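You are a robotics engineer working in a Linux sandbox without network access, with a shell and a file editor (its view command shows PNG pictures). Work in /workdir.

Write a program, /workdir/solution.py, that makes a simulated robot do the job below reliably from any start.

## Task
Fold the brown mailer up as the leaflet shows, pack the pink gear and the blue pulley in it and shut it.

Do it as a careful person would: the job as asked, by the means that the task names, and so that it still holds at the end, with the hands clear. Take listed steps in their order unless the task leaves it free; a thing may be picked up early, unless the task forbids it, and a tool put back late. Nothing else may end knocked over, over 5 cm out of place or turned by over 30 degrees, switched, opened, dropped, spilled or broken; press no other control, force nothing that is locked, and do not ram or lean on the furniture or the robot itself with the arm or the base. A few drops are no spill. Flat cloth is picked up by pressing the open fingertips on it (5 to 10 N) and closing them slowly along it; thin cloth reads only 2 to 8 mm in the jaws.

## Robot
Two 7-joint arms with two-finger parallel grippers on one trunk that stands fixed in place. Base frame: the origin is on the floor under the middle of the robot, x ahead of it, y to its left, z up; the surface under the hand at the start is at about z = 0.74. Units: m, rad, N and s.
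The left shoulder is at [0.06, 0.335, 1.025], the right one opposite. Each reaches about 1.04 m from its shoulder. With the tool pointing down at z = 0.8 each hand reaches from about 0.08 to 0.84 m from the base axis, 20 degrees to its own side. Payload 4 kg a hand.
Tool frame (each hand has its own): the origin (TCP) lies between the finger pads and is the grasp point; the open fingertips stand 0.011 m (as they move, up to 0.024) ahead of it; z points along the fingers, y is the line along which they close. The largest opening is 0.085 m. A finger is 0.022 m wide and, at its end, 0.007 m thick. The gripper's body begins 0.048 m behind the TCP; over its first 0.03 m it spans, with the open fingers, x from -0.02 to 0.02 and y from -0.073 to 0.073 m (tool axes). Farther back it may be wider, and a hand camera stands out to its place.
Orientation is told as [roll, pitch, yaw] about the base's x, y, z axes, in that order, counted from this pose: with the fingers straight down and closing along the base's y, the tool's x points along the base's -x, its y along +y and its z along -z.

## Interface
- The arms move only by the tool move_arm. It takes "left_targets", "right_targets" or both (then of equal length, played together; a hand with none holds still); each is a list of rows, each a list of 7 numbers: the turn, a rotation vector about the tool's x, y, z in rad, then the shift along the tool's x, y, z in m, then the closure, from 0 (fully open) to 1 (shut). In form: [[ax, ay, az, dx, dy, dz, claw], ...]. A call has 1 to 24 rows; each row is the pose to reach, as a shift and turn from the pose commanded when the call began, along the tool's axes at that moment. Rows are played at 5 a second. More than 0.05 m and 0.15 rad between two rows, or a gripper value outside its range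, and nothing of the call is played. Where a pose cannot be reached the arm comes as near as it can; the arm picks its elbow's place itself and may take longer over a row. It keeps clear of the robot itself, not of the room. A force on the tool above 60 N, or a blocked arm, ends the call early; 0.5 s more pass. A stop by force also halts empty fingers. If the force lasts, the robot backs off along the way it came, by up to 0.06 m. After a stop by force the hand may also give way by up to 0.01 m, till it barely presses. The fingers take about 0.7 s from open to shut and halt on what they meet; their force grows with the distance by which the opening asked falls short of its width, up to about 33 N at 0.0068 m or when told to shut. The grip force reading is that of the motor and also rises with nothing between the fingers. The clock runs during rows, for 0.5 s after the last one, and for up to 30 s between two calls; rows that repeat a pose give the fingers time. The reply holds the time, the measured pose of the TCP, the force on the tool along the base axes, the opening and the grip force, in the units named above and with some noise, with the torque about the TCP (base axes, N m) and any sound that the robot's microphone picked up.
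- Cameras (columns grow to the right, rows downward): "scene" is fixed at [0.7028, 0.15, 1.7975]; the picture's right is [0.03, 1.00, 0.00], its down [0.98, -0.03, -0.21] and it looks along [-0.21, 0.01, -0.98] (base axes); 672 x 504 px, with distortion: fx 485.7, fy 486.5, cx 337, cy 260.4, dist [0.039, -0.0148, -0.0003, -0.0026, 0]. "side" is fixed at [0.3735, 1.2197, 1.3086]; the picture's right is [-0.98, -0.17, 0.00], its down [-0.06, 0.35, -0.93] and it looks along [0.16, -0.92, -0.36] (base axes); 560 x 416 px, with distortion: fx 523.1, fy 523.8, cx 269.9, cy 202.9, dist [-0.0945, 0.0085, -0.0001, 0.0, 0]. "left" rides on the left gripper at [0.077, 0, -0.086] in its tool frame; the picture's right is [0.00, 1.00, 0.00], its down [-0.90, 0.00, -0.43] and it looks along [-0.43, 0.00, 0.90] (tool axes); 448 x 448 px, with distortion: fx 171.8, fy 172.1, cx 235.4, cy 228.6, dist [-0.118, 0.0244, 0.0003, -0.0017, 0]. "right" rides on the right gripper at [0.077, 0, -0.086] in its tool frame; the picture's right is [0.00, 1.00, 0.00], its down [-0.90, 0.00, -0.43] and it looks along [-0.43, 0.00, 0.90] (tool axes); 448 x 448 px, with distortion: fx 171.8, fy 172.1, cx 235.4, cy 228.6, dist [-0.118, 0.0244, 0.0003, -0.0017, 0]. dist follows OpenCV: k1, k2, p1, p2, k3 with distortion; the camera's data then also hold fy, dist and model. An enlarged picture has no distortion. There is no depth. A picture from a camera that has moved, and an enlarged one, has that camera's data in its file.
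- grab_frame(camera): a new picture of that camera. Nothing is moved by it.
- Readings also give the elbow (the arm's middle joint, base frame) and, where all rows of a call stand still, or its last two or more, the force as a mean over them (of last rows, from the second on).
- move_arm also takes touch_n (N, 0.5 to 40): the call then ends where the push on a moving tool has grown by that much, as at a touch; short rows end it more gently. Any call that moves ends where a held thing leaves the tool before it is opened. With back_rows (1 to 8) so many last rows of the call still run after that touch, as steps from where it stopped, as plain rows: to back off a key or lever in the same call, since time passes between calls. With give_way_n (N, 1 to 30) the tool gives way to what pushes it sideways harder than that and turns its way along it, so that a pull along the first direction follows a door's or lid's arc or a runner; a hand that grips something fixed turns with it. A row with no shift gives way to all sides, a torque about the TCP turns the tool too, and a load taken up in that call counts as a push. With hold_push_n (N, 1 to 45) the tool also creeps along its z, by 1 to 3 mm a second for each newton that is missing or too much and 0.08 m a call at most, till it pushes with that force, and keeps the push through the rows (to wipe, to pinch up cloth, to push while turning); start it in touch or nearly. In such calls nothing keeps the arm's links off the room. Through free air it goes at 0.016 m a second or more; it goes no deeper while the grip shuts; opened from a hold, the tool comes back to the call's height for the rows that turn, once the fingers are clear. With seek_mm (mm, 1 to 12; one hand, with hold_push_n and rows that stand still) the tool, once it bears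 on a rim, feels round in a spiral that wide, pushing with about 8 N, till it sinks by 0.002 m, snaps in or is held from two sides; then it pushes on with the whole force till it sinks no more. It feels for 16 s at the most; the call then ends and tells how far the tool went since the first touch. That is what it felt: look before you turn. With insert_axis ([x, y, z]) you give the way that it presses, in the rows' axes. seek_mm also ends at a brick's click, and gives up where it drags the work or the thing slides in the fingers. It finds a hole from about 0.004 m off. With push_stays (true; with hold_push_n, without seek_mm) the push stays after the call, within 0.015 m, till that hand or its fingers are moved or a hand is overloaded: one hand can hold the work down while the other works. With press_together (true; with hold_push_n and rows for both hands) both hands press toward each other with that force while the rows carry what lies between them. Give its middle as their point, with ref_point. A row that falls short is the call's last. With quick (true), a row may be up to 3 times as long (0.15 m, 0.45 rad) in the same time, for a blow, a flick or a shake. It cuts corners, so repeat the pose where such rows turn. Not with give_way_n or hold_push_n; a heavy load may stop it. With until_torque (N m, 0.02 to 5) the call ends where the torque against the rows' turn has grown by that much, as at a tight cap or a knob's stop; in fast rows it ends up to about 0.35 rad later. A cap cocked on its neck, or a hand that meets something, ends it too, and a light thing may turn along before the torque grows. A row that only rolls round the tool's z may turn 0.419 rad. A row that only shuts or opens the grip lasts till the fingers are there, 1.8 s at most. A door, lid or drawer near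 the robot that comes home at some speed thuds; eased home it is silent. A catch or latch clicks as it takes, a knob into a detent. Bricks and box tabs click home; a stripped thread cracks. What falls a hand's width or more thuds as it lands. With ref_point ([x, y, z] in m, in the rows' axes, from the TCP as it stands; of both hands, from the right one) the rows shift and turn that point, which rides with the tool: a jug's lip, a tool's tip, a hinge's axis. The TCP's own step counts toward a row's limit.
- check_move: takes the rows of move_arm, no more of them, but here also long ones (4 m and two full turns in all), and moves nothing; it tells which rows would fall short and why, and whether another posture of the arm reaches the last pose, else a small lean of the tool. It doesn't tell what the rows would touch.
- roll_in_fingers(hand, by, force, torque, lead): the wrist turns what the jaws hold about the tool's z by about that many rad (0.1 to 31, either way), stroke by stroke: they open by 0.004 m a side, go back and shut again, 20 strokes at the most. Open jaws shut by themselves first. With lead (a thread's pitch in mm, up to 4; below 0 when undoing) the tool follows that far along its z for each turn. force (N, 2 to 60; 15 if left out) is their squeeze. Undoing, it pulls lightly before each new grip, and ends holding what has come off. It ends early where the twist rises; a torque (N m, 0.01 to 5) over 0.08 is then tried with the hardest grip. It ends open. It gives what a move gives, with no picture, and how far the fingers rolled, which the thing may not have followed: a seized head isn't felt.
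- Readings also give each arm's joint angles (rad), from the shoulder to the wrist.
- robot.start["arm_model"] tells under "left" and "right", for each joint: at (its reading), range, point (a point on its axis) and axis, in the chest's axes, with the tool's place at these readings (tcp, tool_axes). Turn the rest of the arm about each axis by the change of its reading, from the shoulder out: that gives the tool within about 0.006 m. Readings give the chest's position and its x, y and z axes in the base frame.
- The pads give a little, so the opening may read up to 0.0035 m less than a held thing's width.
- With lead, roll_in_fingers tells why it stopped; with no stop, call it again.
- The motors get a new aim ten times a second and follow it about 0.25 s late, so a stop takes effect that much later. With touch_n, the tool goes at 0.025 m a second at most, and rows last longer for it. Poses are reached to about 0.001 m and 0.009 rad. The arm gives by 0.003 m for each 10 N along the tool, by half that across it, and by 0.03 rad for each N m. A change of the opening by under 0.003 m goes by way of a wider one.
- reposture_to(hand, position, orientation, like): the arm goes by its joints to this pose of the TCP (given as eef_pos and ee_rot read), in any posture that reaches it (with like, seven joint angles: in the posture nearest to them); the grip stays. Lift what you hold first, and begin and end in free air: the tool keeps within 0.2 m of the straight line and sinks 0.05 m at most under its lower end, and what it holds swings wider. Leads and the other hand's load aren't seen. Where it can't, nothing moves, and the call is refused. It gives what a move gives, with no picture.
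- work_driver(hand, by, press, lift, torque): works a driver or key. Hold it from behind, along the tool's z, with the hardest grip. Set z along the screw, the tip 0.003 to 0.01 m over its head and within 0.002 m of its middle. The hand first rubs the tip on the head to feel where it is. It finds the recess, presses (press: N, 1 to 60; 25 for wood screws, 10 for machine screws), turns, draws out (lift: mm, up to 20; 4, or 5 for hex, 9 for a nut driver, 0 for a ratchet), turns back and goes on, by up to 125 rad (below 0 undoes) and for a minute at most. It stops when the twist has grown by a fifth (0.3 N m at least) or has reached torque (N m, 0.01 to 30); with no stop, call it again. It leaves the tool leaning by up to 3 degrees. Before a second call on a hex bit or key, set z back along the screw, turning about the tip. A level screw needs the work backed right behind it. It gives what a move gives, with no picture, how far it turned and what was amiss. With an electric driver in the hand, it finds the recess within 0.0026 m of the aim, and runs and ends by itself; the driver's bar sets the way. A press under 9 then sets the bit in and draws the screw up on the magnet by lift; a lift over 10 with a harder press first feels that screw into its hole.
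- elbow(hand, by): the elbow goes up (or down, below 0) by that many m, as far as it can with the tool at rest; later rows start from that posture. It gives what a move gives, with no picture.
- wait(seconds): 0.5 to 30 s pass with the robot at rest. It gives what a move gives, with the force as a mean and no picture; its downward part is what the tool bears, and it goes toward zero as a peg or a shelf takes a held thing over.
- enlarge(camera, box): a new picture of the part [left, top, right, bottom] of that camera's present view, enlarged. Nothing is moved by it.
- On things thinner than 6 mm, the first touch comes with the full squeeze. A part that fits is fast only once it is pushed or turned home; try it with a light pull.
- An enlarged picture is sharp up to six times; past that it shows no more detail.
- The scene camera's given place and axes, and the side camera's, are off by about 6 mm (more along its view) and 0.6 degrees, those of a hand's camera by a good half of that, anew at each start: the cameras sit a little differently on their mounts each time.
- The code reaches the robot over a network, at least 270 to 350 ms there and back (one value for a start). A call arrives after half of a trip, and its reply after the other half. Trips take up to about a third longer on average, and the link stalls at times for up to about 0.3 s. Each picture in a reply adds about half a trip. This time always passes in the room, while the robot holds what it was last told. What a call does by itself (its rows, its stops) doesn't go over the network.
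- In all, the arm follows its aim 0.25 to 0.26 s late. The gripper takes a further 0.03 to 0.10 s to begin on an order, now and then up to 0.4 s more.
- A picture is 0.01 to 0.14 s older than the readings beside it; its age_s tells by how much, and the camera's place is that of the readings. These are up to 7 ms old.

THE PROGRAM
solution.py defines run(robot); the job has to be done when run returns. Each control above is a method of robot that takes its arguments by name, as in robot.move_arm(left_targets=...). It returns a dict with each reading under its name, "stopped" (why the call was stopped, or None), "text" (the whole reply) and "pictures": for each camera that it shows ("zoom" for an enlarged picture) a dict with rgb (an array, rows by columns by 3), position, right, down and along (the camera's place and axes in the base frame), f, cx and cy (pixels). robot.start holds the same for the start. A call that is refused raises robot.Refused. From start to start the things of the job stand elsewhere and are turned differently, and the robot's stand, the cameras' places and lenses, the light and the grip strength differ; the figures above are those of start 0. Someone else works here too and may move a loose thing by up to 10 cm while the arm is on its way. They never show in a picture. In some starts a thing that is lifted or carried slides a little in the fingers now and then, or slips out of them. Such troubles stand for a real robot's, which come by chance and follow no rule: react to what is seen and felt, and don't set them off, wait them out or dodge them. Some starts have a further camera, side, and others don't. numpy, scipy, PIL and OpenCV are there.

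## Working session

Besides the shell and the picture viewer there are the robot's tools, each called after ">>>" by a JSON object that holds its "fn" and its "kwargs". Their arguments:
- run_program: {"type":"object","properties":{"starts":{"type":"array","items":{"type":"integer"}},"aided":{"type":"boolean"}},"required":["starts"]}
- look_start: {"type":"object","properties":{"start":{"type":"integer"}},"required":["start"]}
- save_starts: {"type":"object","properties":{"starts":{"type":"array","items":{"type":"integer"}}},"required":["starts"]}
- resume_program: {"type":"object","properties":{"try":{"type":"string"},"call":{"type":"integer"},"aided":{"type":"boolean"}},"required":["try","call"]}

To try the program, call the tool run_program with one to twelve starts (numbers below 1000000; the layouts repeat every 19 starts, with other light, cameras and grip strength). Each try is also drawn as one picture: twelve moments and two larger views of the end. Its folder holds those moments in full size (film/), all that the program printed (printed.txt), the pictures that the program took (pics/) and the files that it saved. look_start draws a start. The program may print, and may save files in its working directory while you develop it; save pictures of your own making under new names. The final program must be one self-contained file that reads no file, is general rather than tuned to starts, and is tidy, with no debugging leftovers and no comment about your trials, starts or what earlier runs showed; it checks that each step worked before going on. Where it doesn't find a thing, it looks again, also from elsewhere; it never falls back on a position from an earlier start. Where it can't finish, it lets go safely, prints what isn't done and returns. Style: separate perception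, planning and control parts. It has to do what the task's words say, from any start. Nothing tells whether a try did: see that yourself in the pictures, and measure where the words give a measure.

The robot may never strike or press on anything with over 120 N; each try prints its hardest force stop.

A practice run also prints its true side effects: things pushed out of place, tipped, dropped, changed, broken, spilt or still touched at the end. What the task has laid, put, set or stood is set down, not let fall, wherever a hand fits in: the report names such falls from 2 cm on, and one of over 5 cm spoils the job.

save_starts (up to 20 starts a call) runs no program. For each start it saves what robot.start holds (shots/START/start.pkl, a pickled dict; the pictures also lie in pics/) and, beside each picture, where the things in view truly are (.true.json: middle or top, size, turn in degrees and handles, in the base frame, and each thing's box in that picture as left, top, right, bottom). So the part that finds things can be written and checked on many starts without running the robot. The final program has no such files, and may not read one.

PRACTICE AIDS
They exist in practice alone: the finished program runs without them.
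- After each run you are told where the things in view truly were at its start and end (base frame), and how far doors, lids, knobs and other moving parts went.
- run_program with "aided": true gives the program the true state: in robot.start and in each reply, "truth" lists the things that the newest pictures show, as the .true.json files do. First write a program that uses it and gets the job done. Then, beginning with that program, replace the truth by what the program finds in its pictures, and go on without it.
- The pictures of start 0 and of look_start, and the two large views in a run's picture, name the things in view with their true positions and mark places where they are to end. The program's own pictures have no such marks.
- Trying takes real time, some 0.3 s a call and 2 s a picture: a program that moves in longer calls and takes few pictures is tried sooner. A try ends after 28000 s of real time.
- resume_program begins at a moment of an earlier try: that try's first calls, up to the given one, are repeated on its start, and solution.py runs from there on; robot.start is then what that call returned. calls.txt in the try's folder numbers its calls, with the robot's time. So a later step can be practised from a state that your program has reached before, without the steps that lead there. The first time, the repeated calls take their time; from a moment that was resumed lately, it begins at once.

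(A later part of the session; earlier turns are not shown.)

View /workdir/my/ends.png

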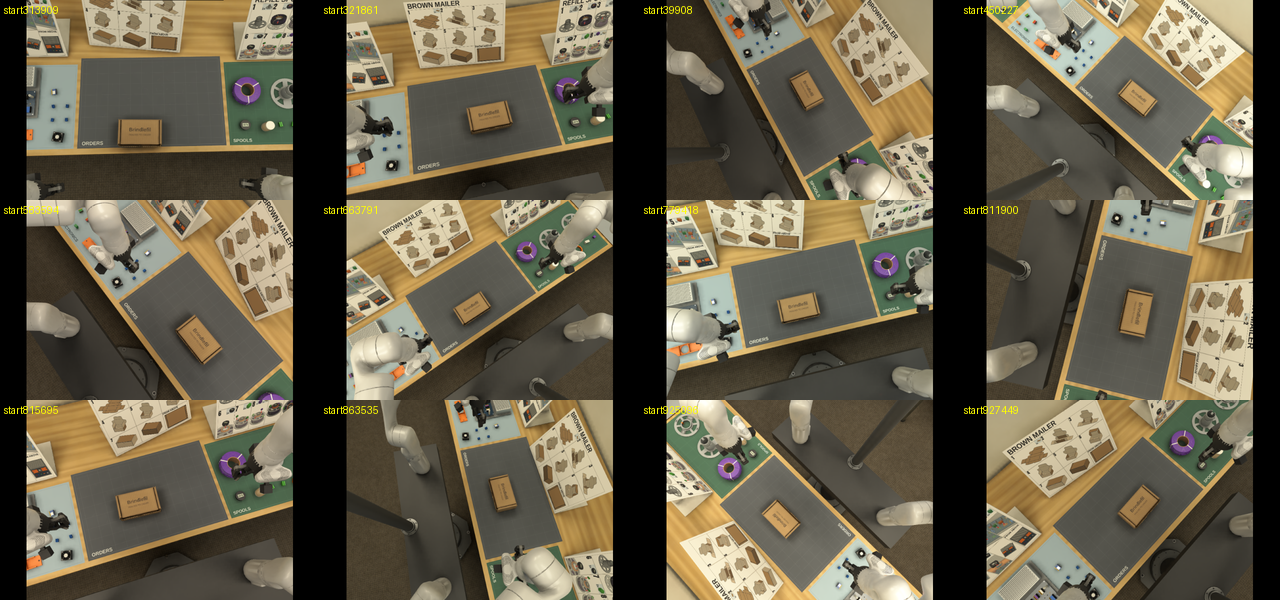

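```bash
cd /workdir/my && wc -l src/*.py && cat build.py && cat src/a_geometry.py
```

```text
  149 src/a_geometry.py
  356 src/b_perception.py
  272 src/c_planning.py
  166 src/d_control.py
  690 src/e_job.py
    9 src/overlay.py
  104 src/z_dev.py
 1746 total
#!/usr/bin/env python3
"""build.py [final] | [run=NNN[_startS] stage=K | call=N] [last=K] [tries=N] [save=0/1] [extra=file] [code=file]"""
import sys,glob,base64,pickle
o=dict(a.split('=') if '=' in a else (a,1) for a in sys.argv[1:])
parts=[open('/workdir/my/src/'+n).read().strip('\n') for n in('a_geometry.py','b_perception.py','c_planning.py','d_control.py','e_job.py')]
src='\n\n\n'.join(parts)+'\n'
if 'final' not in o:
    job0=('\n\n\n'.join(parts[:4])+'\n\n\n').count('\n'); st=None
    if 'run' in o:
        d=(glob.glob(f"/workdir/runs/{o['run']}")+glob.glob(f"/workdir/runs/{o['run']}_*"))[0]
        if 'call' in o:
            f=open(d+'/states.pkl','rb'); S=None
            while f.peek(1):
                x=pickle.load(f)
                if x['n']==int(o['call']): S=x
            raw=pickle.dumps((int(o.get('stage',0)),S))
        else: raw=open(f"{d}/state{o['stage']}.pkl",'rb').read()
        st=base64.b64encode(raw).decode(); print('resume',d.split('/')[-1],'call',pickle.loads(raw)[1]['n'])
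    code=open(o['code']).read() if 'code' in o else None
    src+=f"\nDEV0={src.count(chr(10))}; JOB0={job0}; STATE={st!r}; CODE={code!r}; LAST={o.get('last',99)}; TRIES={o.get('tries',1)}; SAVE={o.get('save',1)}\n"+open('/workdir/my/src/z_dev.py').read()
    if 'extra' in o: src+=open(o['extra']).read()
open('/workdir/solution.py','w').write(src); compile(src,'s','exec')
"""Fold a roll-end mailer from its blank, pack a gear and a pulley in it and shut it.

Lengths are in mm, angles in degrees and forces in N. The mailer's frame has its origin under the
middle of the floor, X to the right, Y toward the lid and Z up. A side is -1 (left) or +1 (right).

The parts are: geometry, perception, planning (hand poses), control (the arms) and the job itself.
"""
import re

import cv2
import numpy as np
from scipy.optimize import least_squares
from scipy.spatial.transform import Rotation

# ======================================================================================
# Geometry
# ======================================================================================

EX, EY, EZ = np.eye(3)
LEFT, RIGHT = -1, 1
SIDES = (LEFT, RIGHT)
NAME = {LEFT: 'left', RIGHT: 'right'}


def vec(*values):
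    return np.array(values, float)


def unit(v):
    return np.asarray(v, float) / np.linalg.norm(v)


def cos(a):
    return np.cos(np.radians(a))


def sin(a):
    return np.sin(np.radians(a))


def wrap(a):
    return (a + 180) % 360 - 180


def shoulder(s):
    return vec(60, -335 * s, 1025)


class Frame:
    """A rigid motion. As a hand's pose, t is the point between the fingertips and w the opening."""

    def __init__(self, R=np.eye(3), t=(0, 0, 0), w=None):
        self.R, self.t, self.w = np.array(R, float), np.array(t, float), w

    def __mul__(self, other):
        return Frame(self.R @ other.R, self.R @ other.t + self.t, other.w)

    def __call__(self, points):
        return np.asarray(points, float) @ self.R.T + self.t

    def inv(self):
        return Frame(self.R.T, -self.R.T @ self.t)

    def moved(self, step):
        return Frame(self.R, self.t + step, self.w)

    def backed(self, distance):
        return self.moved(-self.R[:, 2] * distance)

    def opened(self, w):
        return Frame(self.R, self.t, w)

    @property
    def yaw(self):
        return np.degrees(np.arctan2(self.R[1, 0], self.R[0, 0]))


def turn(axis, angle, about=(0, 0, 0)):
    R = Rotation.from_rotvec(unit(axis) * np.radians(angle)).as_matrix()
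    return Frame(R, np.asarray(about, float) - R @ np.asarray(about, float))


def lying(x, y, z, yaw):
    return turn(EZ, yaw).moved(vec(x, y, z))


def angle_between(a, b):
    return np.degrees(Rotation.from_matrix(b.R @ a.R.T).magnitude())


CARD = 3.0
FLOOR_Y, WALL_Y, LID_Y = 51.5, 112.5, 212.1              # creases across the blank
EAR_X, WING_X = 85.0, 77.3                               # creases of the flaps
OUTER_X, TOP_X, INNER_X = 88.2, 149.4, 156.1             # creases of a rolled side
WALL = WALL_Y - FLOOR_Y
BLANK_MIDDLE, BLANK_RADIUS = vec(0, 40, 0), 235          # the circle around the flat blank
MAT_SIZE = vec(410, 640)
PART_HEIGHT, PART_WIDTH = 17.0, 48.0


def make_panels():
    """name -> (parent, crease axis, point on the crease, outline on the flat blank)"""
    def whole(half):
        return half + [(-x, y) for x, y in reversed(half)]

    def across(parent, y, half):
        return parent, EX * np.sign(y), (0, y, CARD / 2), whole(half)

    def along(parent, x, outline):
        return parent, -EY * np.sign(x), (x, 0, CARD / 2), [(np.sign(x) * u, v) for u, v in outline]

    panels = {
        'floor': (None, None, None, whole([(88.2, -51.5), (88.2, 51.5)])),
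        'front': across('floor', -FLOOR_Y, [(85, -51.5), (85, -112.6), (10.8, -112.6), (5.5, -103.3)]),
        'back': across('floor', FLOOR_Y, [(85, 51.5), (85, 112.8)]),
        'lid': across('back', WALL_Y, [(77.7, 112.5), (77.7, 213)]),
        'tuck': across('lid', LID_Y, [(72.5, 212.1), (72.5, 247), (70, 257), (62, 265), (52, 267.7)]),
    }
    ear = [(85, 54.5), (128.3, 55.3), (132.2, 59), (132.2, 94.6), (107.8, 108.9), (85, 110.3)]
    wing = [(77.3, 115.5), (85, 116.5), (95, 120), (112, 135), (129, 158), (129, 188), (77.3, 205.7)]
    for s in SIDES:
        panels['front ear', s] = along('front', s * EAR_X, [(x, -y) for x, y in ear])
        panels['back ear', s] = along('back', s * EAR_X, ear)
        panels['wing', s] = along('lid', s * WING_X, wing)
        panels['outer', s] = along('floor', s * OUTER_X, [(88.2, -53), (150, -53), (150, 53), (88.2, 53)])
        panels['top', s] = along(('outer', s), s * TOP_X,
                                 [(149.4, -48.5), (156.1, -48.2), (156.1, 48.2), (149.4, 48.5)])
        panels['inner', s] = along(('top', s), s * INNER_X,
                                   [(156.1, -48.2), (215.5, -45.7), (215.5, 45.7), (156.1, 48.2)])
    return panels


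PANELS = make_panels()


def crease(name, angle):
    """The motion of a panel that is folded by this angle while its parent lies flat."""
    return turn(PANELS[name][1], angle, PANELS[name][2])


def panel_frames(folds):
    """Where each panel is in the mailer's frame; creases that `folds` doesn't name are flat."""
    frames = {'floor': Frame()}
    for name, (parent, *_) in PANELS.items():
        if parent is not None:
            frames[name] = frames[parent] * crease(name, folds[name]) if folds.get(name) else frames[parent]
    return frames
```

```bash
cd /workdir/my && cat src/b_perception.py
```

```text
# ======================================================================================
# Perception
# ======================================================================================

CELL = 4.0                                               # of the maps of the table
MAP_X, MAP_Y = np.arange(0, 1200, CELL), np.arange(-640, 640, CELL)
MOUNT_ERROR = {'scene': vec(6, 6, 9, .6, .6, .6), 'left': vec(3.5, 3.5, 4, .35, .35, .35),
               'right': vec(3.5, 3.5, 4, .35, .35, .35)}


def robot_spheres(hand, elbow, side):
    """Spheres (x, y, z, radius) that cover an arm, given its hand's pose and its elbow."""
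    w = hand.w
    local = [(0, 0, -88, 32), (0, 0, -125, 44), (0, 0, -175, 52), (0, 0, -230, 52), (0, 0, -285, 55),
             (92, 0, -122, 28)]
    for k in SIDES:
        local += [(0, k * (w / 2 + 4), -8, 14), (0, k * (w / 2 + 7), -28, 15), (0, k * (w / 2 + 19), -50, 20),
                  (0, k * (w / 4 + 10), -62, 21), (0, k * (w * .3 + 32), -76, 22), (0, k * 45, -105, 26),
                  (65, k * 22, -182, 38)]
    local = np.array(local)
    spheres = [np.column_stack([hand(local[:, :3]), local[:, 3]])]
    for a, b in ((hand((0, 0, -333)), elbow), (elbow, shoulder(side))):
        spheres.append(np.column_stack([np.linspace(a, b, 9), np.full(9, 60)]))
    return np.vstack(spheres)


class View:
    """One picture with its camera and with the parts of the robot that may hide things in it."""

    def __init__(self, camera, picture, spheres, error, mat):
        self.camera, self.picture, self.error = camera, picture, error
        axes = np.column_stack([picture[key] for key in ('right', 'down', 'along')])
        self.mount = Frame(axes, np.asarray(picture['position']) * 1000)
        self.rays = self.sight_lines()
        self.clear = self.unhidden(spheres)
        self.classify(mat)

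    def pose(self, error=None):
        error = self.error if error is None else error
        return self.mount * Frame(Rotation.from_rotvec(np.radians(error[3:])).as_matrix(), error[:3])

    def project(self, points, error=None):
        p = self.pose(error).inv()(points)
        depth = np.maximum(p[..., 2], 1)
        x, y = np.clip(p[..., 0] / depth, -3, 3), np.clip(p[..., 1] / depth, -3, 3)
        k1, k2, p1, p2, k3 = self.picture.get('dist', np.zeros(5))
        r2 = x * x + y * y
        gain = 1 + r2 * (k1 + r2 * (k2 + r2 * k3))
        x, y = x * gain + 2 * p1 * x * y + p2 * (r2 + 2 * x * x), y * gain + 2 * p2 * x * y + p1 * (r2 + 2 * y * y)
        c = self.picture
        return np.stack([c['cx'] + c['f'] * x, c['cy'] + c.get('fy', c['f']) * y], -1)

    def sight_lines(self):
        """Unit vectors along the lines of sight of every fourth pixel, in the camera's frame."""
        c = self.picture
        rows, columns = c['rgb'].shape[:2]
        pixels = np.stack(np.meshgrid(np.arange(1.5, columns, 4), np.arange(1.5, rows, 4)), -1)
        matrix = np.array([[c['f'], 0, c['cx']], [0, c.get('fy', c['f']), c['cy']], [0, 0, 1]])
        rays = np.insert(cv2.undistortPoints(pixels.reshape(-1, 1, 2), matrix, c.get('dist'))[:, 0], 2, 1, axis=1)
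        return rays / np.linalg.norm(rays, axis=1, keepdims=True)

    def per_pixel(self, flags):
        """An image from one flag for each of the lines of sight."""
        rows, columns = self.picture['rgb'].shape[:2]
        return cv2.resize(flags.reshape(len(np.arange(1.5, rows, 4)), -1).astype(np.float32), (columns, rows))

    def unhidden(self, spheres):
        """1 at the pixels that none of the spheres covers, 0 at the others and at the border."""
        centres = self.pose().inv()(spheres[:, :3])
        grazing = (centres ** 2).sum(1) - spheres[:, 3] ** 2
        clear = (self.rays @ centres[grazing > 0].T < np.sqrt(grazing[grazing > 0])).all(1)
        return np.pad(self.per_pixel(clear)[3:-3, 3:-3], 3)

    def over_mat(self, points):
        """Which points have the mat behind them, and not the wooden table, which is as brown as the card."""
        return (abs(self.on_table(points) - self.mat)[:, :2] < MAT_SIZE / 2 - 8).all(1)

    def card_evidence(self):
        """+1 at the pixels that surely show card, -1 at those that surely don't."""
        ceiling = self.per_pixel(self.over_mat(self.pose()(self.rays * 1000)))
        return np.minimum(2 * self.card - 1, ceiling) * self.clear

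    def shows(self, points):
        """Which points are within the picture and not behind the robot."""
        return self.sample(self.clear, self.project(points[None]))[0] > .5

    def sample(self, image, uv):
        uv = uv.astype(np.float32)
        return cv2.remap(image, uv[..., 0], uv[..., 1], cv2.INTER_LINEAR, borderMode=cv2.BORDER_REPLICATE)

    def classify(self, mat):
        """Tell card, gear and pulley by their colours, taking the mat around this point as grey."""
        rgb = cv2.GaussianBlur(self.picture['rgb'].astype(np.float32), (0, 0), 0.7)
        red, green, blue = np.moveaxis(np.log(rgb + 4), 2, 0)
        warmth, greenness = red - blue, green - (red + blue) / 2
        x, y = np.meshgrid(np.linspace(-190, 190, 45), np.linspace(-300, 300, 63))
        uv = self.project(mat + np.stack([x, y, 0 * x], -1))
        warm, tint = self.sample(warmth, uv), self.sample(greenness, uv)
        grey = (self.sample(self.clear, uv) > .5) & (abs(warm - .09) < .27) & (abs(tint - .04) < .06)
        cast = (np.percentile(warm[grey], 35), np.median(tint[grey])) if grey.sum() > 30 else (.09, .04)
        warmth, greenness = warmth - cast[0], greenness - cast[1]
        r, g, b = np.moveaxis(rgb, 2, 0)
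        self.part = {'pink gear': (greenness < -.22) & (warmth > .15) | (r > 245) & (b - g > 9),
                     'blue pulley': (warmth < -.55) & (greenness > -.2) | (b > 245) & (g - r > 45)}
        glare = np.clip((r - 240) / 12, 0, 1)
        self.card = np.clip(warmth / (.5 - .28 * glare), 0, 1).astype(np.float32)
        self.card[self.part['pink gear']] = 0
        self.mat = mat

    def on_table(self, points):
        """Where the lines of sight through these points meet the table."""
        eye = self.pose().t
        rays = points - eye
        return eye + rays * ((self.mat[2] - eye[2]) / np.minimum(rays[:, 2:], -5))

    def table_map(self, image, z):
        """An image laid out on the plane at this height, and where that plane is in sight."""
        x, y = np.meshgrid(MAP_X, MAP_Y, indexing='ij')
        uv = self.project(np.stack([x, y, np.full_like(x, z)], -1))
        return self.sample(image.astype(np.float32), uv), self.sample(self.clear, uv) > .5

    def card_map(self, z):
        """+1 where the table is seen to be brown, -1 where it is seen not to be, 0 where it is hidden."""
        card, seen = self.table_map(self.card, z)
        return ((2 * card - 1) * seen).astype(np.float32)


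def make_rim():
    """name -> (points on the panel's outline, on its two faces; their directions along the outline)"""
    rim = {}
    for name, (*_, outline) in PANELS.items():
        corners = np.column_stack([outline, np.zeros(len(outline))])
        points, directions = [], []
        for a, b in zip(corners, np.roll(corners, -1, 0)):
            count = int(np.linalg.norm(b - a) / 7)
            points += [a + (b - a) * (i + 1) / (count + 1) for i in range(count)]
            directions += [unit(b - a)] * count
        rim[name] = np.stack([points, points + CARD * EZ]), np.array(directions)
    return rim


RIM = make_rim()


def rim_points(folds):
    frames = panel_frames(folds)
    return np.concatenate([frames[name](points) for name, (points, _) in RIM.items()], 1)


def draw_mailer(folds, to_pixels, shape):
    """The mailer's silhouette; `to_pixels` takes points from its frame into the image."""
    mask = np.zeros(shape, np.uint8)
    for name, frame in panel_frames(folds).items():
        outline = np.array(PANELS[name][3])
        for z in (0, CARD / 2, CARD):
            corners = frame(np.column_stack([outline, np.full(len(outline), z)]))
            points = np.linspace(corners, np.roll(corners, -1, 0), 4, endpoint=False, axis=1).reshape(-1, 3)
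            cv2.fillPoly(mask, [np.round(to_pixels(points) * 16).astype(np.int32)], 1, shift=4)
    return mask


def match_outline(view, pose, folds, reach):
    """Pair the points of the expected silhouette with the edge of the card, up to `reach` mm away.

    Gives the points' indices (face, number), their normals in the picture, the edges and how many
    points were in sight.
    """
    frames = panel_frames(folds)
    points = pose(rim_points(folds))
    directions = np.concatenate([d @ (pose.R @ frames[name].R).T for name, (_, d) in RIM.items()])
    uv = view.project(points)
    tangent = view.project(points[0] + directions) - uv[0]
    normal = tangent[:, ::-1] * (1, -1) / (np.linalg.norm(tangent, axis=1, keepdims=True) + 1e-9)
    mask = draw_mailer(folds, lambda p: view.project(pose(p)), view.card.shape).astype(np.float32)

    def covered(centres, steps):
        return view.sample(mask, centres[:, None] + normal[:, None] * np.array(steps)[:, None]).mean(1)

    middle = uv.mean(0)
    normal[covered(middle, (3, 5)) > covered(middle, (-3, -5))] *= -1
    face = (((uv[1] - uv[0]) * normal).sum(1) > 0).astype(int)
    number = np.arange(len(face))
    uv, points = uv[face, number], points[face, number]
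    on_rim = (covered(uv, (2, 4, 6)) < .15) & (covered(uv, (-2, -4)) > .9) & view.shows(points) & view.over_mat(points)
    face, number, uv, normal, points = (a[on_rim] for a in (face, number, uv, normal, points))
    if not len(uv):
        return (face, number), normal, uv, 0

    span = np.maximum(reach * view.picture['f'] / np.linalg.norm(points - view.mount.t, axis=1), 2.5)
    steps = np.arange(-np.ceil(span.max()) - 4, np.ceil(span.max()) + 4.1, .5)
    profile = view.sample(view.card, uv[:, None] + normal[:, None] * steps[:, None])
    inside = (profile[:, :-14] + profile[:, 2:-12] + profile[:, 4:-10]) / 3
    outside = (profile[:, 10:-4] + profile[:, 12:-2] + profile[:, 14:]) / 3
    place = steps[7:-7]
    fall = inside - outside + .5 * (profile[:, 6:-8] - profile[:, 8:-6])
    fall = np.where(abs(place) <= span[:, None], fall - .25 * abs(place) / span[:, None], -1)
    row, best = np.arange(len(uv)), fall.argmax(1)
    high, low = inside[row, best], outside[row, best]
    window = profile[row[:, None], best[:, None] + np.arange(3, 12)]
    share = np.clip((window - low[:, None]) / np.maximum(high - low, .1)[:, None], 0, 1)
    edge = uv + normal * (place[best] + (share.sum(1) - 4.5) * .5)[:, None]
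    found = (high - low > .4) & (low < .4)
    return (face[found], number[found]), normal[found], edge[found], len(uv)


def fit_mailer(views, pose, folds, calibrate=False, reaches=(18, 10, 5, 4)):
    """Fit the mailer's outline to the views, starting from this pose and these folds.

    The folded creases are fitted too, but for those that a finished side holds fast; with
    `calibrate`, so are the errors of the cameras' mounts. Gives the pose, the folds, the share of
    the outline in sight that agrees with the pictures, and those errors.
    """
    fast = {(part, s) for s in SIDES if folds.get(('inner', s), 0) > 80
            for part in ('outer', 'top', 'inner', 'front ear', 'back ear')}
    loose = [name for name, angle in folds.items() if angle and name not in fast]
    cameras = sorted({view.camera for view in views}) if calibrate else []
    spread = np.concatenate([(100, 100, 1 if calibrate else 1e-3, 30, .7), [6] * len(loose),
                             *[MOUNT_ERROR[camera] for camera in cameras]])

    def unpack(x):
        x = x * spread
        angles = {**folds, **{name: folds[name] + d for name, d in zip(loose, x[5:])}}
        errors = dict(zip(cameras, x[5 + len(loose):].reshape(-1, 6)))
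        return lying(*(pose.t + x[:3]), pose.yaw + x[3]), angles, errors, x[4]

    def misses(x, pairs):
        at, angles, errors, blur = unpack(x)
        points = at(rim_points(angles))
        return np.concatenate([((view.project(points[index], errors.get(view.camera)) - edge) * normal).sum(1) + blur
                               for view, (index, normal, edge, _) in zip(views, pairs)])

    x, agreement = np.zeros(len(spread)), 0
    for reach in reaches:
        at, angles, errors, _ = unpack(x)
        for view in views:
            view.error = errors.get(view.camera, view.error)
        pairs = [match_outline(view, at, angles, reach) for view in views]
        if sum(len(pair[2]) for pair in pairs) < 15:
            return pose, folds, 0, {}
        for _ in range(2):
            weight = 1 / np.hypot(1, misses(x, pairs) / (reach / 4)) / 1.5
            x = least_squares(lambda x: np.concatenate([misses(x, pairs) * weight, x]), x, max_nfev=4).x
        agreement = (abs(misses(x, pairs)) < 2).sum() / sum(pair[3] for pair in pairs)
    at, angles, errors, _ = unpack(x)
    return at, angles, agreement, errors


def outline_template(mask, inner, outer):
    """Weights that sum to +1 over a mask, or over a band inside it, and to -1 over a band around it."""
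    def grown(cells):
        kernel = cv2.getStructuringElement(cv2.MORPH_ELLIPSE, (2 * abs(cells) + 1,) * 2)
        return (cv2.dilate if cells > 0 else cv2.erode)(mask, kernel).astype(np.float32)

    within, around = mask - grown(-inner), grown(outer) - mask
    return within / max(within.sum(), 1) - around / max(around.sum(), 1)


def slide(table, template):
    """The template's response with its middle at each cell of the map."""
    rows, columns = np.array(template.shape) // 2
    table = cv2.copyMakeBorder(table, rows, rows, columns, columns, cv2.BORDER_CONSTANT)
    return cv2.matchTemplate(table, template, cv2.TM_CCORR)


def peak(score, near, radius):
    x, y = np.meshgrid(MAP_X, MAP_Y, indexing='ij')
    score = np.where(np.hypot(x - near[0], y - near[1]) < radius, score, -9)
    i, j = np.unravel_index(score.argmax(), score.shape)
    return score[i, j], MAP_X[i], MAP_Y[j]


def find_mat(views, near):
    """The middle of the mat: grey, with the wooden table all around it."""
    mask = np.pad(np.ones((MAT_SIZE / CELL).astype(int) | 1, np.uint8), 4)
    score = sum(slide(view.card_map(near[2]), -outline_template(mask, 6, 3)) for view in views)
    _, x, y = peak(score, near, 400)
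    return vec(x, y, near[2])


def search_mailer(views, near, folds, radius, turns):
    """The likeliest pose of the mailer within this radius of `near` and turned by one of `turns`."""
    size = 151
    tables = [view.card_map(near.t[2]) for view in views]
    best = (-np.inf, near)
    for spin in turns:
        pose, score = lying(*near.t, near.yaw + spin), 0
        for view, table in zip(views, tables):
            mask = draw_mailer(folds, lambda p: (view.on_table(pose(p)) - near.t)[:, 1::-1] / CELL + size // 2,
                               (size, size))
            score = score + slide(table, outline_template(mask, 10, 6))
        value, x, y = peak(score, near.t, radius)
        if value > best[0]:
            best = (value, lying(x, y, near.t[2], pose.yaw))
    return best[1]


def likeliest(views, pose, choices, lead=0):
    """The index of the folds among `choices` whose silhouette suits the views best.

    The first choice has a lead of so many square millimetres.
    """
    scores = lead * np.eye(len(choices))[0]
    for view in views:
        pixel = np.linalg.norm(pose.t - view.mount.t) / view.picture['f']
        evidence = view.card_evidence() * pixel ** 2
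        for i, folds in enumerate(choices):
            scores[i] += (draw_mailer(folds, lambda p: view.project(pose(p)), evidence.shape) * evidence).sum()
    return int(scores.argmax())


def find_part(view, name, z, near, radius):
    """The middle of the gear or the pulley, standing at height z near this point, or None."""
    colour, seen = view.table_map(view.part[name], z + PART_HEIGHT / 2)
    mask = cv2.morphologyEx(((colour > .5) & seen).astype(np.uint8), cv2.MORPH_CLOSE, np.ones((3, 3)))
    blobs, _ = cv2.findContours(mask, cv2.RETR_EXTERNAL, cv2.CHAIN_APPROX_NONE)
    found = []
    for blob in blobs:
        hull = cv2.convexHull(blob)
        moments = cv2.moments(hull)
        width = (2 * np.sqrt(moments['m00'] / np.pi) + 1) * CELL
        length = (2 * cv2.minEnclosingCircle(hull)[1] + 1) * CELL
        if .8 * PART_WIDTH < width < 1.45 * PART_WIDTH and length < 1.35 * width:
            at = vec(MAP_X[0] + moments['m01'] / moments['m00'] * CELL,
                     MAP_Y[0] + moments['m10'] / moments['m00'] * CELL, z)
            if np.linalg.norm((at - near)[:2]) < radius:
                found.append((abs(width - 1.1 * PART_WIDTH), at))
    return min(found, key=lambda pair: pair[0])[1] if found else None


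def lies_in(view, name, pose):
    """Whether a good share of the gear or the pulley shows within the mailer's walls."""
    x, y = np.meshgrid(np.arange(-75, 76, 2), np.arange(-48, 49, 2))
    uv = view.project(pose(np.stack([x, y, np.full(x.shape, PART_HEIGHT)], -1)))
    return 4 * view.sample(view.part[name] * view.clear, uv).sum() > .25 * PART_WIDTH ** 2


class Eyes:
    """Takes pictures and keeps what is known about the mat and the cameras' mounts."""

    def __init__(self, robot, arms):
        self.robot, self.arms = robot, arms
        self.mat = vec(550, 0, 740)
        self.errors = {camera: np.zeros(6) for camera in MOUNT_ERROR}

    def views(self, cameras=('scene', 'left', 'right')):
        pictures = {camera: self.robot.grab_frame(camera=camera)['pictures'][camera] for camera in cameras}
        spheres = np.vstack([robot_spheres(self.arms.measured(s), self.arms.elbow(s), s) for s in SIDES])
        return [View(camera, picture, spheres, self.errors[camera], self.mat) for camera, picture in pictures.items()]

    def take_bearings(self, views):
        for _ in range(2):
            self.mat = find_mat(views, self.mat)
            for view in views:
                view.classify(self.mat)
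```

```bash
cd /workdir/my && cat src/c_planning.py src/d_control.py
```

```text
# ======================================================================================
# Planning: hand poses, in the mailer's frame unless a function says otherwise
# ======================================================================================

TIP = vec(11, 7.5)                                       # half the width and thickness of the shut fingertips
OFF_LID = turn(EX, 6, (0, -8, 40))                       # keeps the wrist clear of the upright lid
FAR_SPOTS = (((-182, 0), (182, 0)), ((0, -82), (0, 238)), ((-106, -78), (102, 172)), ((106, -78), (-102, 172)))
PART_SPAN, PART_HOLD = 74, 38                            # openings to go round a part and to hold it
SQUARE = -90                                             # the mailer's yaw with its front toward the robot
SHORTEST_SPAN, LONGEST_SPAN = 250, 712                   # from a shoulder to its wrist


def arm_span(s, hand):
    """In the base frame: from the shoulder to the wrist."""
    return hand((0, 0, -333)) - shoulder(s)


def reaches(s, hand):
    return SHORTEST_SPAN < np.linalg.norm(arm_span(s, hand)) < LONGEST_SPAN


def pointing(tip, back, camera, w=0, at=(0, 0, 0)):
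    """The hand with its point `at` on `tip`, its wrist toward `back` and its camera toward `camera`."""
    z = -unit(back)
    x = unit(camera - z * (z @ camera))
    R = np.column_stack([x, np.cross(z, x), z])
    return Frame(R, np.asarray(tip, float) - R @ np.asarray(at, float), w)


def touching(point, normal, back, camera):
    """The shut fingers with their foremost corner on a surface that has this normal."""
    facing = np.clip(pointing(point, back, camera).R.T @ normal / .2, -1, 1)
    return pointing(point, back, camera, 0, at=(*(-TIP * facing[:2]), 0))


def pushing(panel, x, y, gap, back, camera):
    """The shut fingers `gap` off the outer face of a panel, at the point (x, y) of the flat blank."""
    return touching(panel((x, y, -gap)), -panel.R[:, 2], back, camera)


def straddling(a, b, back, camera):
    """The open fingers with their tips on the points a and b."""
    axis = np.cross(camera, b - a)
    return pointing((a + b) / 2, axis * np.sign(axis @ back), camera, np.linalg.norm(b - a))


def outward(s, lean):
    return vec(s * sin(lean), 0, cos(lean))


def rolled(s, angle, edge):
    """The mailer with side s raised, tipped about a line `edge` to the other side of its middle."""
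    return turn(EY, -s * angle, (-s * edge, 0, 1.5))


def hand_yaw(s, angle):
    """In the base frame: the camera's side of a hand that is turned inward from the robot by this angle."""
    return vec(-cos(angle), s * sin(angle), 0)


def standing_by(s, mat, aside=330):
    """In the base frame: beside the mat, where the arm hides nothing on it."""
    return pointing((400, mat[1] / 2 - s * aside, mat[2] + 250), EZ, hand_yaw(s, 10), 60)


def surveying(s):
    return pointing((s * 200, -25, 150), outward(s, 30), -EY)


def pressing(s, point, lean, twist=15):
    """In the base frame: the shut fingers on a level surface, leaning to their own side."""
    return touching(point, EZ, vec(0, -s * sin(lean), cos(lean)), hand_yaw(s, twist))


def next_stroke(blank, goal):
    """In the base frame: the spots of the blank that the hands press, and the poses they drag it through.

    The spots lie on two opposite flaps. The blank is first slid into place and then turned.
    """
    angle, slide = wrap(goal.yaw - blank.yaw), goal(BLANK_MIDDLE) - blank(BLANK_MIDDLE)
    distance = np.linalg.norm(slide)
    if distance > 30:
        angle, slide = 0, slide * min(1.2, 110 / distance)
    strokes = []
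    for a, b in FAR_SPOTS:
        for left, right in ((vec(*a, CARD), vec(*b, CARD)), (vec(*b, CARD), vec(*a, CARD))):
            x, y, _ = blank.R @ (left - right)
            slant = np.degrees(np.arctan2(-x, y))
            if abs(slant) < 46:
                stroke = np.clip(slant + angle * 1.25, -46, 46) - slant
                strokes.append((abs(stroke) - abs(slant) / 100, stroke, {LEFT: left, RIGHT: right}))
    _, stroke, spots = max(strokes, key=lambda entry: entry[0])
    return spots, [turned(blank.moved(slide * k), stroke * k) for k in np.linspace(0, 1, 2 + int(abs(stroke) / 8))[1:]]


def prying_pose(blank, mat):
    """In the base frame: which hand is to raise the front wall, and how the blank has to lie for it."""
    s = RIGHT if abs(wrap(blank.yaw)) <= 90 else LEFT
    yaw = SQUARE + s * np.clip(s * wrap(blank.yaw - SQUARE - 90 * s) + 90, 65, 75)
    middle = vec(min(mat[0] - 30, mat[0] / 2 + 285), mat[1], mat[2])
    return s, lying(*(middle - turn(EZ, yaw)(BLANK_MIDDLE)), yaw)


def turned(pose, angle):
    """In the base frame: the blank turned about its middle."""
    return pose * turn(EZ, angle, BLANK_MIDDLE)


def working_pose(mat):
    """In the base frame: where the mailer stands once its back wall is up."""
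    return lying(max(475, mat[0] - 138), mat[1], mat[2], SQUARE)


def parking_place(s, mat):
    """In the base frame: the mat's far corner."""
    return vec(min(mat[0] + 155, 790), mat[1] - s * 255, mat[2])


def in_the_way(part, blank, goal, mat):
    """In the base frame: whether the turning blank or the hands beside it could touch a part."""
    middles = np.linspace(blank(BLANK_MIDDLE), goal(BLANK_MIDDLE), 9)
    swept = np.linalg.norm((middles - part)[:, :2], axis=1).min() < BLANK_RADIUS + PART_WIDTH / 2 + 8
    beside = abs(part[1] - mat[1]) < 285 and part[0] < max(working_pose(mat).t[0] + 100, middles[-1, 0] + 130)
    return swept or beside


def prying(s, y, z, lean=0, depth=0):
    """The fingers' flat side against the front wall's edge, which meets it `depth` behind the tip."""
    return pointing((s * 27, y, z), vec(0, -sin(lean), cos(lean)), EY, at=(TIP[0], 0, -depth))


def front_edge(angle, press):
    return -FLOOR_Y - WALL * cos(angle) + press, WALL * sin(angle)


def on_front(s, angle, gap=0):
    return pushing(crease('front', angle), s * 27, -FLOOR_Y - 42, gap, vec(0, -sin(32), cos(32)), EY)


def before_front(s, angle, gap=0):
    return pushing(crease('front', angle), s * 55, -FLOOR_Y - 45, gap, outward(s, 50), -EY)


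def front_grip(s, angle, slant, w=0):
    back = vec(s * sin(slant), -cos(slant), 0)
    return crease('front', angle) * pointing((s * 45, -FLOOR_Y - 31 - slant / 6, CARD / 2), back, -s * EX, w)


def front_slant(s, pose, angle):
    """How far the hand has to lean along the front wall for its arm to reach across."""
    return next((slant for slant in range(0, 24, 4) if reaches(s, pose * front_grip(s, angle, slant).backed(75))), 24)


def back_grip(s, angle, w=0):
    return crease('back', angle) * pointing((s * 64, FLOOR_Y + 33, CARD / 2), vec(s * cos(25), sin(25), 0), EY, w)


def beside_back(s, angle=0):
    """The open hand around the back wall of the tipped mailer."""
    return rolled(s, 16, 130) * back_grip(s, angle, 40).backed(2)


def turn_for_back(s, pose):
    """How far to turn the blank: till it lies square, or further till this hand reaches its back wall."""
    angles = [wrap(SQUARE - pose.yaw) - s * extra for extra in range(0, 41, 5)]
    return next((a for a in angles if reaches(s, turned(pose, a) * beside_back(s).backed(110))), angles[-1])


def side_grip(s, w=0, z=30):
    return OFF_LID * pointing((s * 85, -8, z), EZ, -EY, w)


def on_ear(s, wall, wall_angle, angle, gap=0):
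    panel = crease(wall, wall_angle) * crease((wall + ' ear', s), angle)
    return pushing(panel, s * (EAR_X + 32), 80 if wall == 'back' else -80, gap, outward(s, 50), -EY)


def side_frame(s, outer, bend):
    """The inner wall of a side that is raised by `outer` and bent over its top by `bend`."""
    return crease(('outer', s), outer) * crease(('top', s), min(bend, 90)) * crease(('inner', s), max(bend - 90, 0))


def inner_grip(s, outer, bend=0, w=0):
    return side_frame(s, outer, bend) * pointing((s * 165, 0, CARD / 2), s * EX, -EY, w)


def on_inner(s, outer, bend, gap=0, lean=50):
    return OFF_LID * pushing(side_frame(s, outer, bend), s * (INNER_X + 34), -8, gap, outward(s, lean), -EY)


def beside_wall(s, x, z, lean, w):
    """The open hand over a side, with the tip of its outer finger at (x, z)."""
    return OFF_LID * pointing((s * x, -8, z), outward(s, lean), -EY, w, at=(0, -s * w / 2, 0))


def over_ridge(s, slope, reach):
    """One finger holds the outer wall upright; the other bears on the inner wall, which points at `slope`."""
    outer = vec(s * (OUTER_X + 2.5), -8, 32)
    inner = vec(s * (85.7 + reach * cos(slope) + 2 * sin(slope)), -8, 66.3 + reach * sin(slope) - 2 * cos(slope))
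    return OFF_LID * straddling(outer, inner, outward(s, 40), -EY)


def on_ridge(s, gap=0):
    return OFF_LID * pointing((s * 83, -8, 64.5 + gap), EZ, -EY)


def part_grip(place, camera, w):
    """In the base frame: the fingers around a part that stands at this place."""
    return pointing(place + 4 * EZ, EZ * cos(10) + camera * sin(10), camera, w)


def past_the_wing(s, hand):
    """A low way for a hand that holds a part: out beyond the lid's wing, and on to the mailer's side."""
    x, y, z = hand.t
    x = s * max(s * x, 235 if hand.R[1, 0] < -.9 else 280)
    return [Frame(hand.R, (x, y, z), hand.w), part_grip(vec(x, y, z - 4), -EY, hand.w),
            part_grip(vec(s * 225, -15, z - 4), -EY, hand.w)]


def packed_grip(s, w):
    """The fingers around a part in the mailer; they lean inward to clear the side wall."""
    place = vec(s * 31, -8, CARD)
    return turn(EY, -s * 11, place - s * EX * PART_WIDTH / 2) * part_grip(place + .5 * EZ, -EY, w)


def clearance(hand, points):
    spheres = robot_spheres(hand, hand((0, 0, -400)), LEFT)[:-9]
    return (np.linalg.norm(points[:, None] - spheres[:, :3], axis=2) - spheres[:, 3]).min()


def best_camera_side(s, place, mailer_points, mat):
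    """In the base frame: how to turn the hand to clear the mailer and what stands around the mat."""
    x, y = MAT_SIZE / 2 + 15
    fence = np.concatenate([np.linspace(mat + a, mat + b, 60) for z in (25, 50) for a, b in (
        ((-x, -y, z), (x, -y, z)), ((x, -y, z), (x, y, z)), ((x, y, z), (-x, y, z)))])
    obstacles = np.vstack([fence, mailer_points[mailer_points[:, 2] > mat[2] + 2 * CARD]])
    sides = [hand_yaw(s, angle) for angle in (0, 35, 60, 90, 120, 145, 180, 215, 250)]
    grips = [part_grip(place, side, PART_SPAN) for side in sides]
    room = [min(clearance(grip, obstacles), 5) - 20 * (not reaches(s, grip) or not reaches(s, grip.moved(EZ * 65)))
            for grip in grips]
    return sides[int(np.argmax(room))]


def lid_frame(angle=0):
    return crease('back', 89) * crease('lid', angle)


def lid_grip(s, w=0):
    return lid_frame() * pointing((s * 62, 178, CARD / 2), vec(s * cos(25), sin(25), 0), EY, w)


def on_wing(s, angle, gap=0):
    swing, reach = np.interp(angle, (0, 90, 170), (-10, 0, 25)), np.interp(angle, (30, 90), (43, 32))
    back = vec(s * cos(20) * cos(swing), sin(20), cos(20) * sin(swing))
    return lid_frame() * pushing(crease(('wing', s), angle), s * (WING_X + reach), 175, gap, back, EY)


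def over_wing(s, lid, angle, gap=0):
    """One finger behind the lid and one on the wing, which is folded by this angle."""
    x, y, front = crease(('wing', s), angle)((s * (WING_X + 30), 186, -gap))
    rear = -np.interp(angle, (120, 172), (12, 2))
    return lid_frame(lid) * pointing((x, y, (front + rear) / 2), vec(s * cos(12), sin(12), 0), EY, front - rear)


def on_tuck(s, lid, angle, gap=0):
    return pushing(lid_frame(lid) * crease('tuck', angle), -s * 14, LID_Y + 30, gap, outward(s, 48), -EY)


def on_lid(s, lid, gap=0):
    return pushing(lid_frame(lid), 0, 192, gap, outward(s, 30), -EY)


# ======================================================================================
# Control: the two arms, in the base frame
# ======================================================================================

FINGERS_DOWN = np.diag([-1.0, 1.0, -1.0])
MAX_OPENING = 85.0
POSTURE = [-.65, .45, -1.1, 1.7, .42, 1.3, 2.45]         # elbow out, and most of the wrist's turn ahead


class Setback(Exception):
    """A step did not work out."""


def tip_ahead(w):
    """How far the fingertips stand ahead of the TCP at this opening."""
    return np.sqrt(57.5 ** 2 - (max(w, 0) / 2 - 5.7) ** 2) - 33.5


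def tcp(hand):
    return hand.backed(tip_ahead(hand.w)).t / 1000


def clear_of_shoulder(s, hand):
    """The pose, shifted level if need be, so that the elbow needn't fold further than it can."""
    arm = arm_span(s, hand)
    level = np.hypot(*arm[:2])
    lack = np.sqrt(max(SHORTEST_SPAN ** 2 - arm[2] ** 2, level ** 2)) - level
    return hand.moved(arm * (1, 1, 0) * lack / level)


def tilt_to(back):
    axis = np.cross(EZ, back)
    return turn(axis, np.degrees(np.arccos(np.clip(back[2], -1, 1)))).R if axis @ axis > 1e-12 else np.eye(3)


def wrist_blend(s, a, b, share):
    """A pose between a and b that turns the wrist the way round that its joint allows."""
    def twist(hand):
        camera = tilt_to(-hand.R[:, 2]).T @ hand.R[:, 0]
        return (np.degrees(np.arctan2(s * camera[1], -camera[0])) + 45) % 360 - 45

    back = unit(-a.R[:, 2] * (1 - share) - b.R[:, 2] * share)
    R = tilt_to(back) @ turn(EZ, -s * (twist(a) * (1 - share) + twist(b) * share)).R @ FINGERS_DOWN
    return Frame(R, a.t + (b.t - a.t) * share, a.w + (b.w - a.w) * share)


def twist_between(s, a, b):
    poses = [wrist_blend(s, a, b, share) for share in np.linspace(0, 1, 7)]
    return 6 * max(angle_between(p, q) for p, q in zip(poses, poses[1:]))


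class Arms:
    """Plays ways of hand poses. `aim` holds the pose that each hand was last told."""

    def __init__(self, robot):
        self.robot, self.reading = robot, robot.start
        self.aim = {s: Frame(w=min(self.opening(s), MAX_OPENING)) for s in SIDES}
        self.settle(*SIDES)

    def value(self, s, name):
        return np.asarray(self.reading[f'{NAME[s]}_{name}'], float)

    def opening(self, s):
        return float(self.value(s, 'opening')) * 1000

    def force(self, s):
        return self.value(s, 'force')

    def elbow(self, s):
        return self.value(s, 'elbow') * 1000

    def measured(self, s):
        R = Rotation.from_euler('xyz', self.value(s, 'ee_rot')).as_matrix() @ FINGERS_DOWN
        w = self.opening(s)
        return Frame(R, self.value(s, 'eef_pos') * 1000 + R[:, 2] * tip_ahead(w), w)

    def settle(self, *sides):
        """Take the measured poses as the commanded ones, as is true of a hand that touches nothing."""
        for s in sides:
            hand, w = self.measured(s), self.aim[s].w
            self.aim[s] = hand.backed(tip_ahead(hand.w) - tip_ahead(w)).opened(w)

    def leaning_on(self, s, hand, force):
        """The pose to command so that the springy arm bears this force with its hand at `hand`."""
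        reach = unit((hand.t - shoulder(s)) * (1, 1, 0))
        give = np.diag([.72, .72, .52]) + .17 * (np.outer(reach, EZ) + np.outer(EZ, reach))
        return hand.moved(-give @ force)

    def bear(self, hands, force):
        """Press the hands, which are to touch a surface at these poses, on it with this force."""
        self.move({s: [hand.moved(unit(force) * 6), self.leaning_on(s, hand, force)] for s, hand in hands.items()}, 5)
        for _ in range(6):
            lack = {s: force - self.force(s) for s in hands}
            if all(np.linalg.norm(f) < 2 + .1 * np.linalg.norm(force) for f in lack.values()):
                return
            self.move({s: [self.leaning_on(s, self.aim[s], .8 * f)] for s, f in lack.items()}, 4)
        raise Setback('the fingers found nothing to press on')

    def call(self, control, **arguments):
        try:
            self.reading = control(**arguments)
        except self.robot.Refused as refusal:
            raise Setback(f'a move was refused: {refusal}') from None
        return self.reading['stopped']

    def wait(self, seconds):
        self.call(self.robot.wait, seconds=seconds)

    def reposture(self, s, hand):
        """Go to a pose through free air by the arm's joints, and end in its usual posture."""
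        hand = hand.opened(self.aim[s].w)
        angles = Rotation.from_matrix(hand.R @ FINGERS_DOWN).as_euler('xyz')
        stop = self.call(self.robot.reposture_to, hand=NAME[s], position=tcp(hand).tolist(),
                         orientation=angles.tolist(), like=POSTURE)
        self.aim[s] = hand
        if stop:
            self.settle(s)
            raise Setback(stop)

    def rows(self, ways, step, spin):
        """The hands' ways, waypoint by waypoint, in rows of at most `step` and `spin`."""
        rows, last = {s: [] for s in ways}, self.aim
        for i in range(max(map(len, ways.values()))):
            legs = {s: (last[s], clear_of_shoulder(s, way[min(i, len(way) - 1)])) for s, way in ways.items()}
            count = int(np.ceil(max(max(1, np.linalg.norm(b.t - a.t) / step, twist_between(s, a, b) / spin,
                                        abs(b.w - a.w) / 25) for s, (a, b) in legs.items()) - 1e-6))
            for s, (a, b) in legs.items():
                rows[s] += [wrist_blend(s, a, b, (j + 1) / count) for j in range(count)]
            last = {s: b for s, (_, b) in legs.items()}
        return rows

    def move(self, ways, step=40, spin=7.5):
        """Play the hands' ways together. Where a call ends early but harmlessly, go on from there."""
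        rows, hitches = self.rows(ways, step, spin), 0
        while any(rows.values()):
            done, hitch = self.play({s: poses[:24] for s, poses in rows.items()})
            rows = {s: poses[done:] for s, poses in rows.items()}
            hitches += hitch
            if hitches > 6:
                raise Setback('an arm cannot follow its way')
            if hitch and any(rows.values()):
                rows = self.rows({s: poses[1:] or poses for s, poses in rows.items()}, step, spin)

    def play(self, rows):
        """One call of the robot. Gives the number of rows that were played, and whether it ended early."""
        targets = {}
        for s, poses in rows.items():
            start, axes = tcp(self.aim[s]), self.aim[s].R.T
            targets[f'{NAME[s]}_targets'] = [
                [*Rotation.from_matrix(axes @ hand.R).as_rotvec().tolist(),
                 *(axes @ (tcp(hand) - start)).tolist(), float(np.clip(1 - hand.w / MAX_OPENING, 0, 1))]
                for hand in poses]
        stop, count = self.call(self.robot.move_arm, **targets), len(next(iter(rows.values())))
        limits = {s: re.search(NAME[s] + ' hand out of reach.*', self.reading['text']) for s in rows}
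        for note in filter(None, [stop, *[limit and limit.group() for limit in limits.values()]]):
            count = min([count, *map(int, re.findall(r'row (\d+)', note)[:1])])
        for s, poses in rows.items():
            self.aim[s] = poses[count - 1]
        short = [s for s in rows if np.linalg.norm(self.measured(s).t - self.aim[s].t) > 35
                 or angle_between(self.measured(s), self.aim[s]) > 10]
        self.settle(*[s for s in rows if stop or limits[s] or s in short])
        if stop and 'left the tool' not in stop:
            raise Setback(stop)
        if short and not stop:
            raise Setback(f'the {NAME[short[0]]} hand fell short of its pose')
        return count, bool(stop or any(limits.values()))
```

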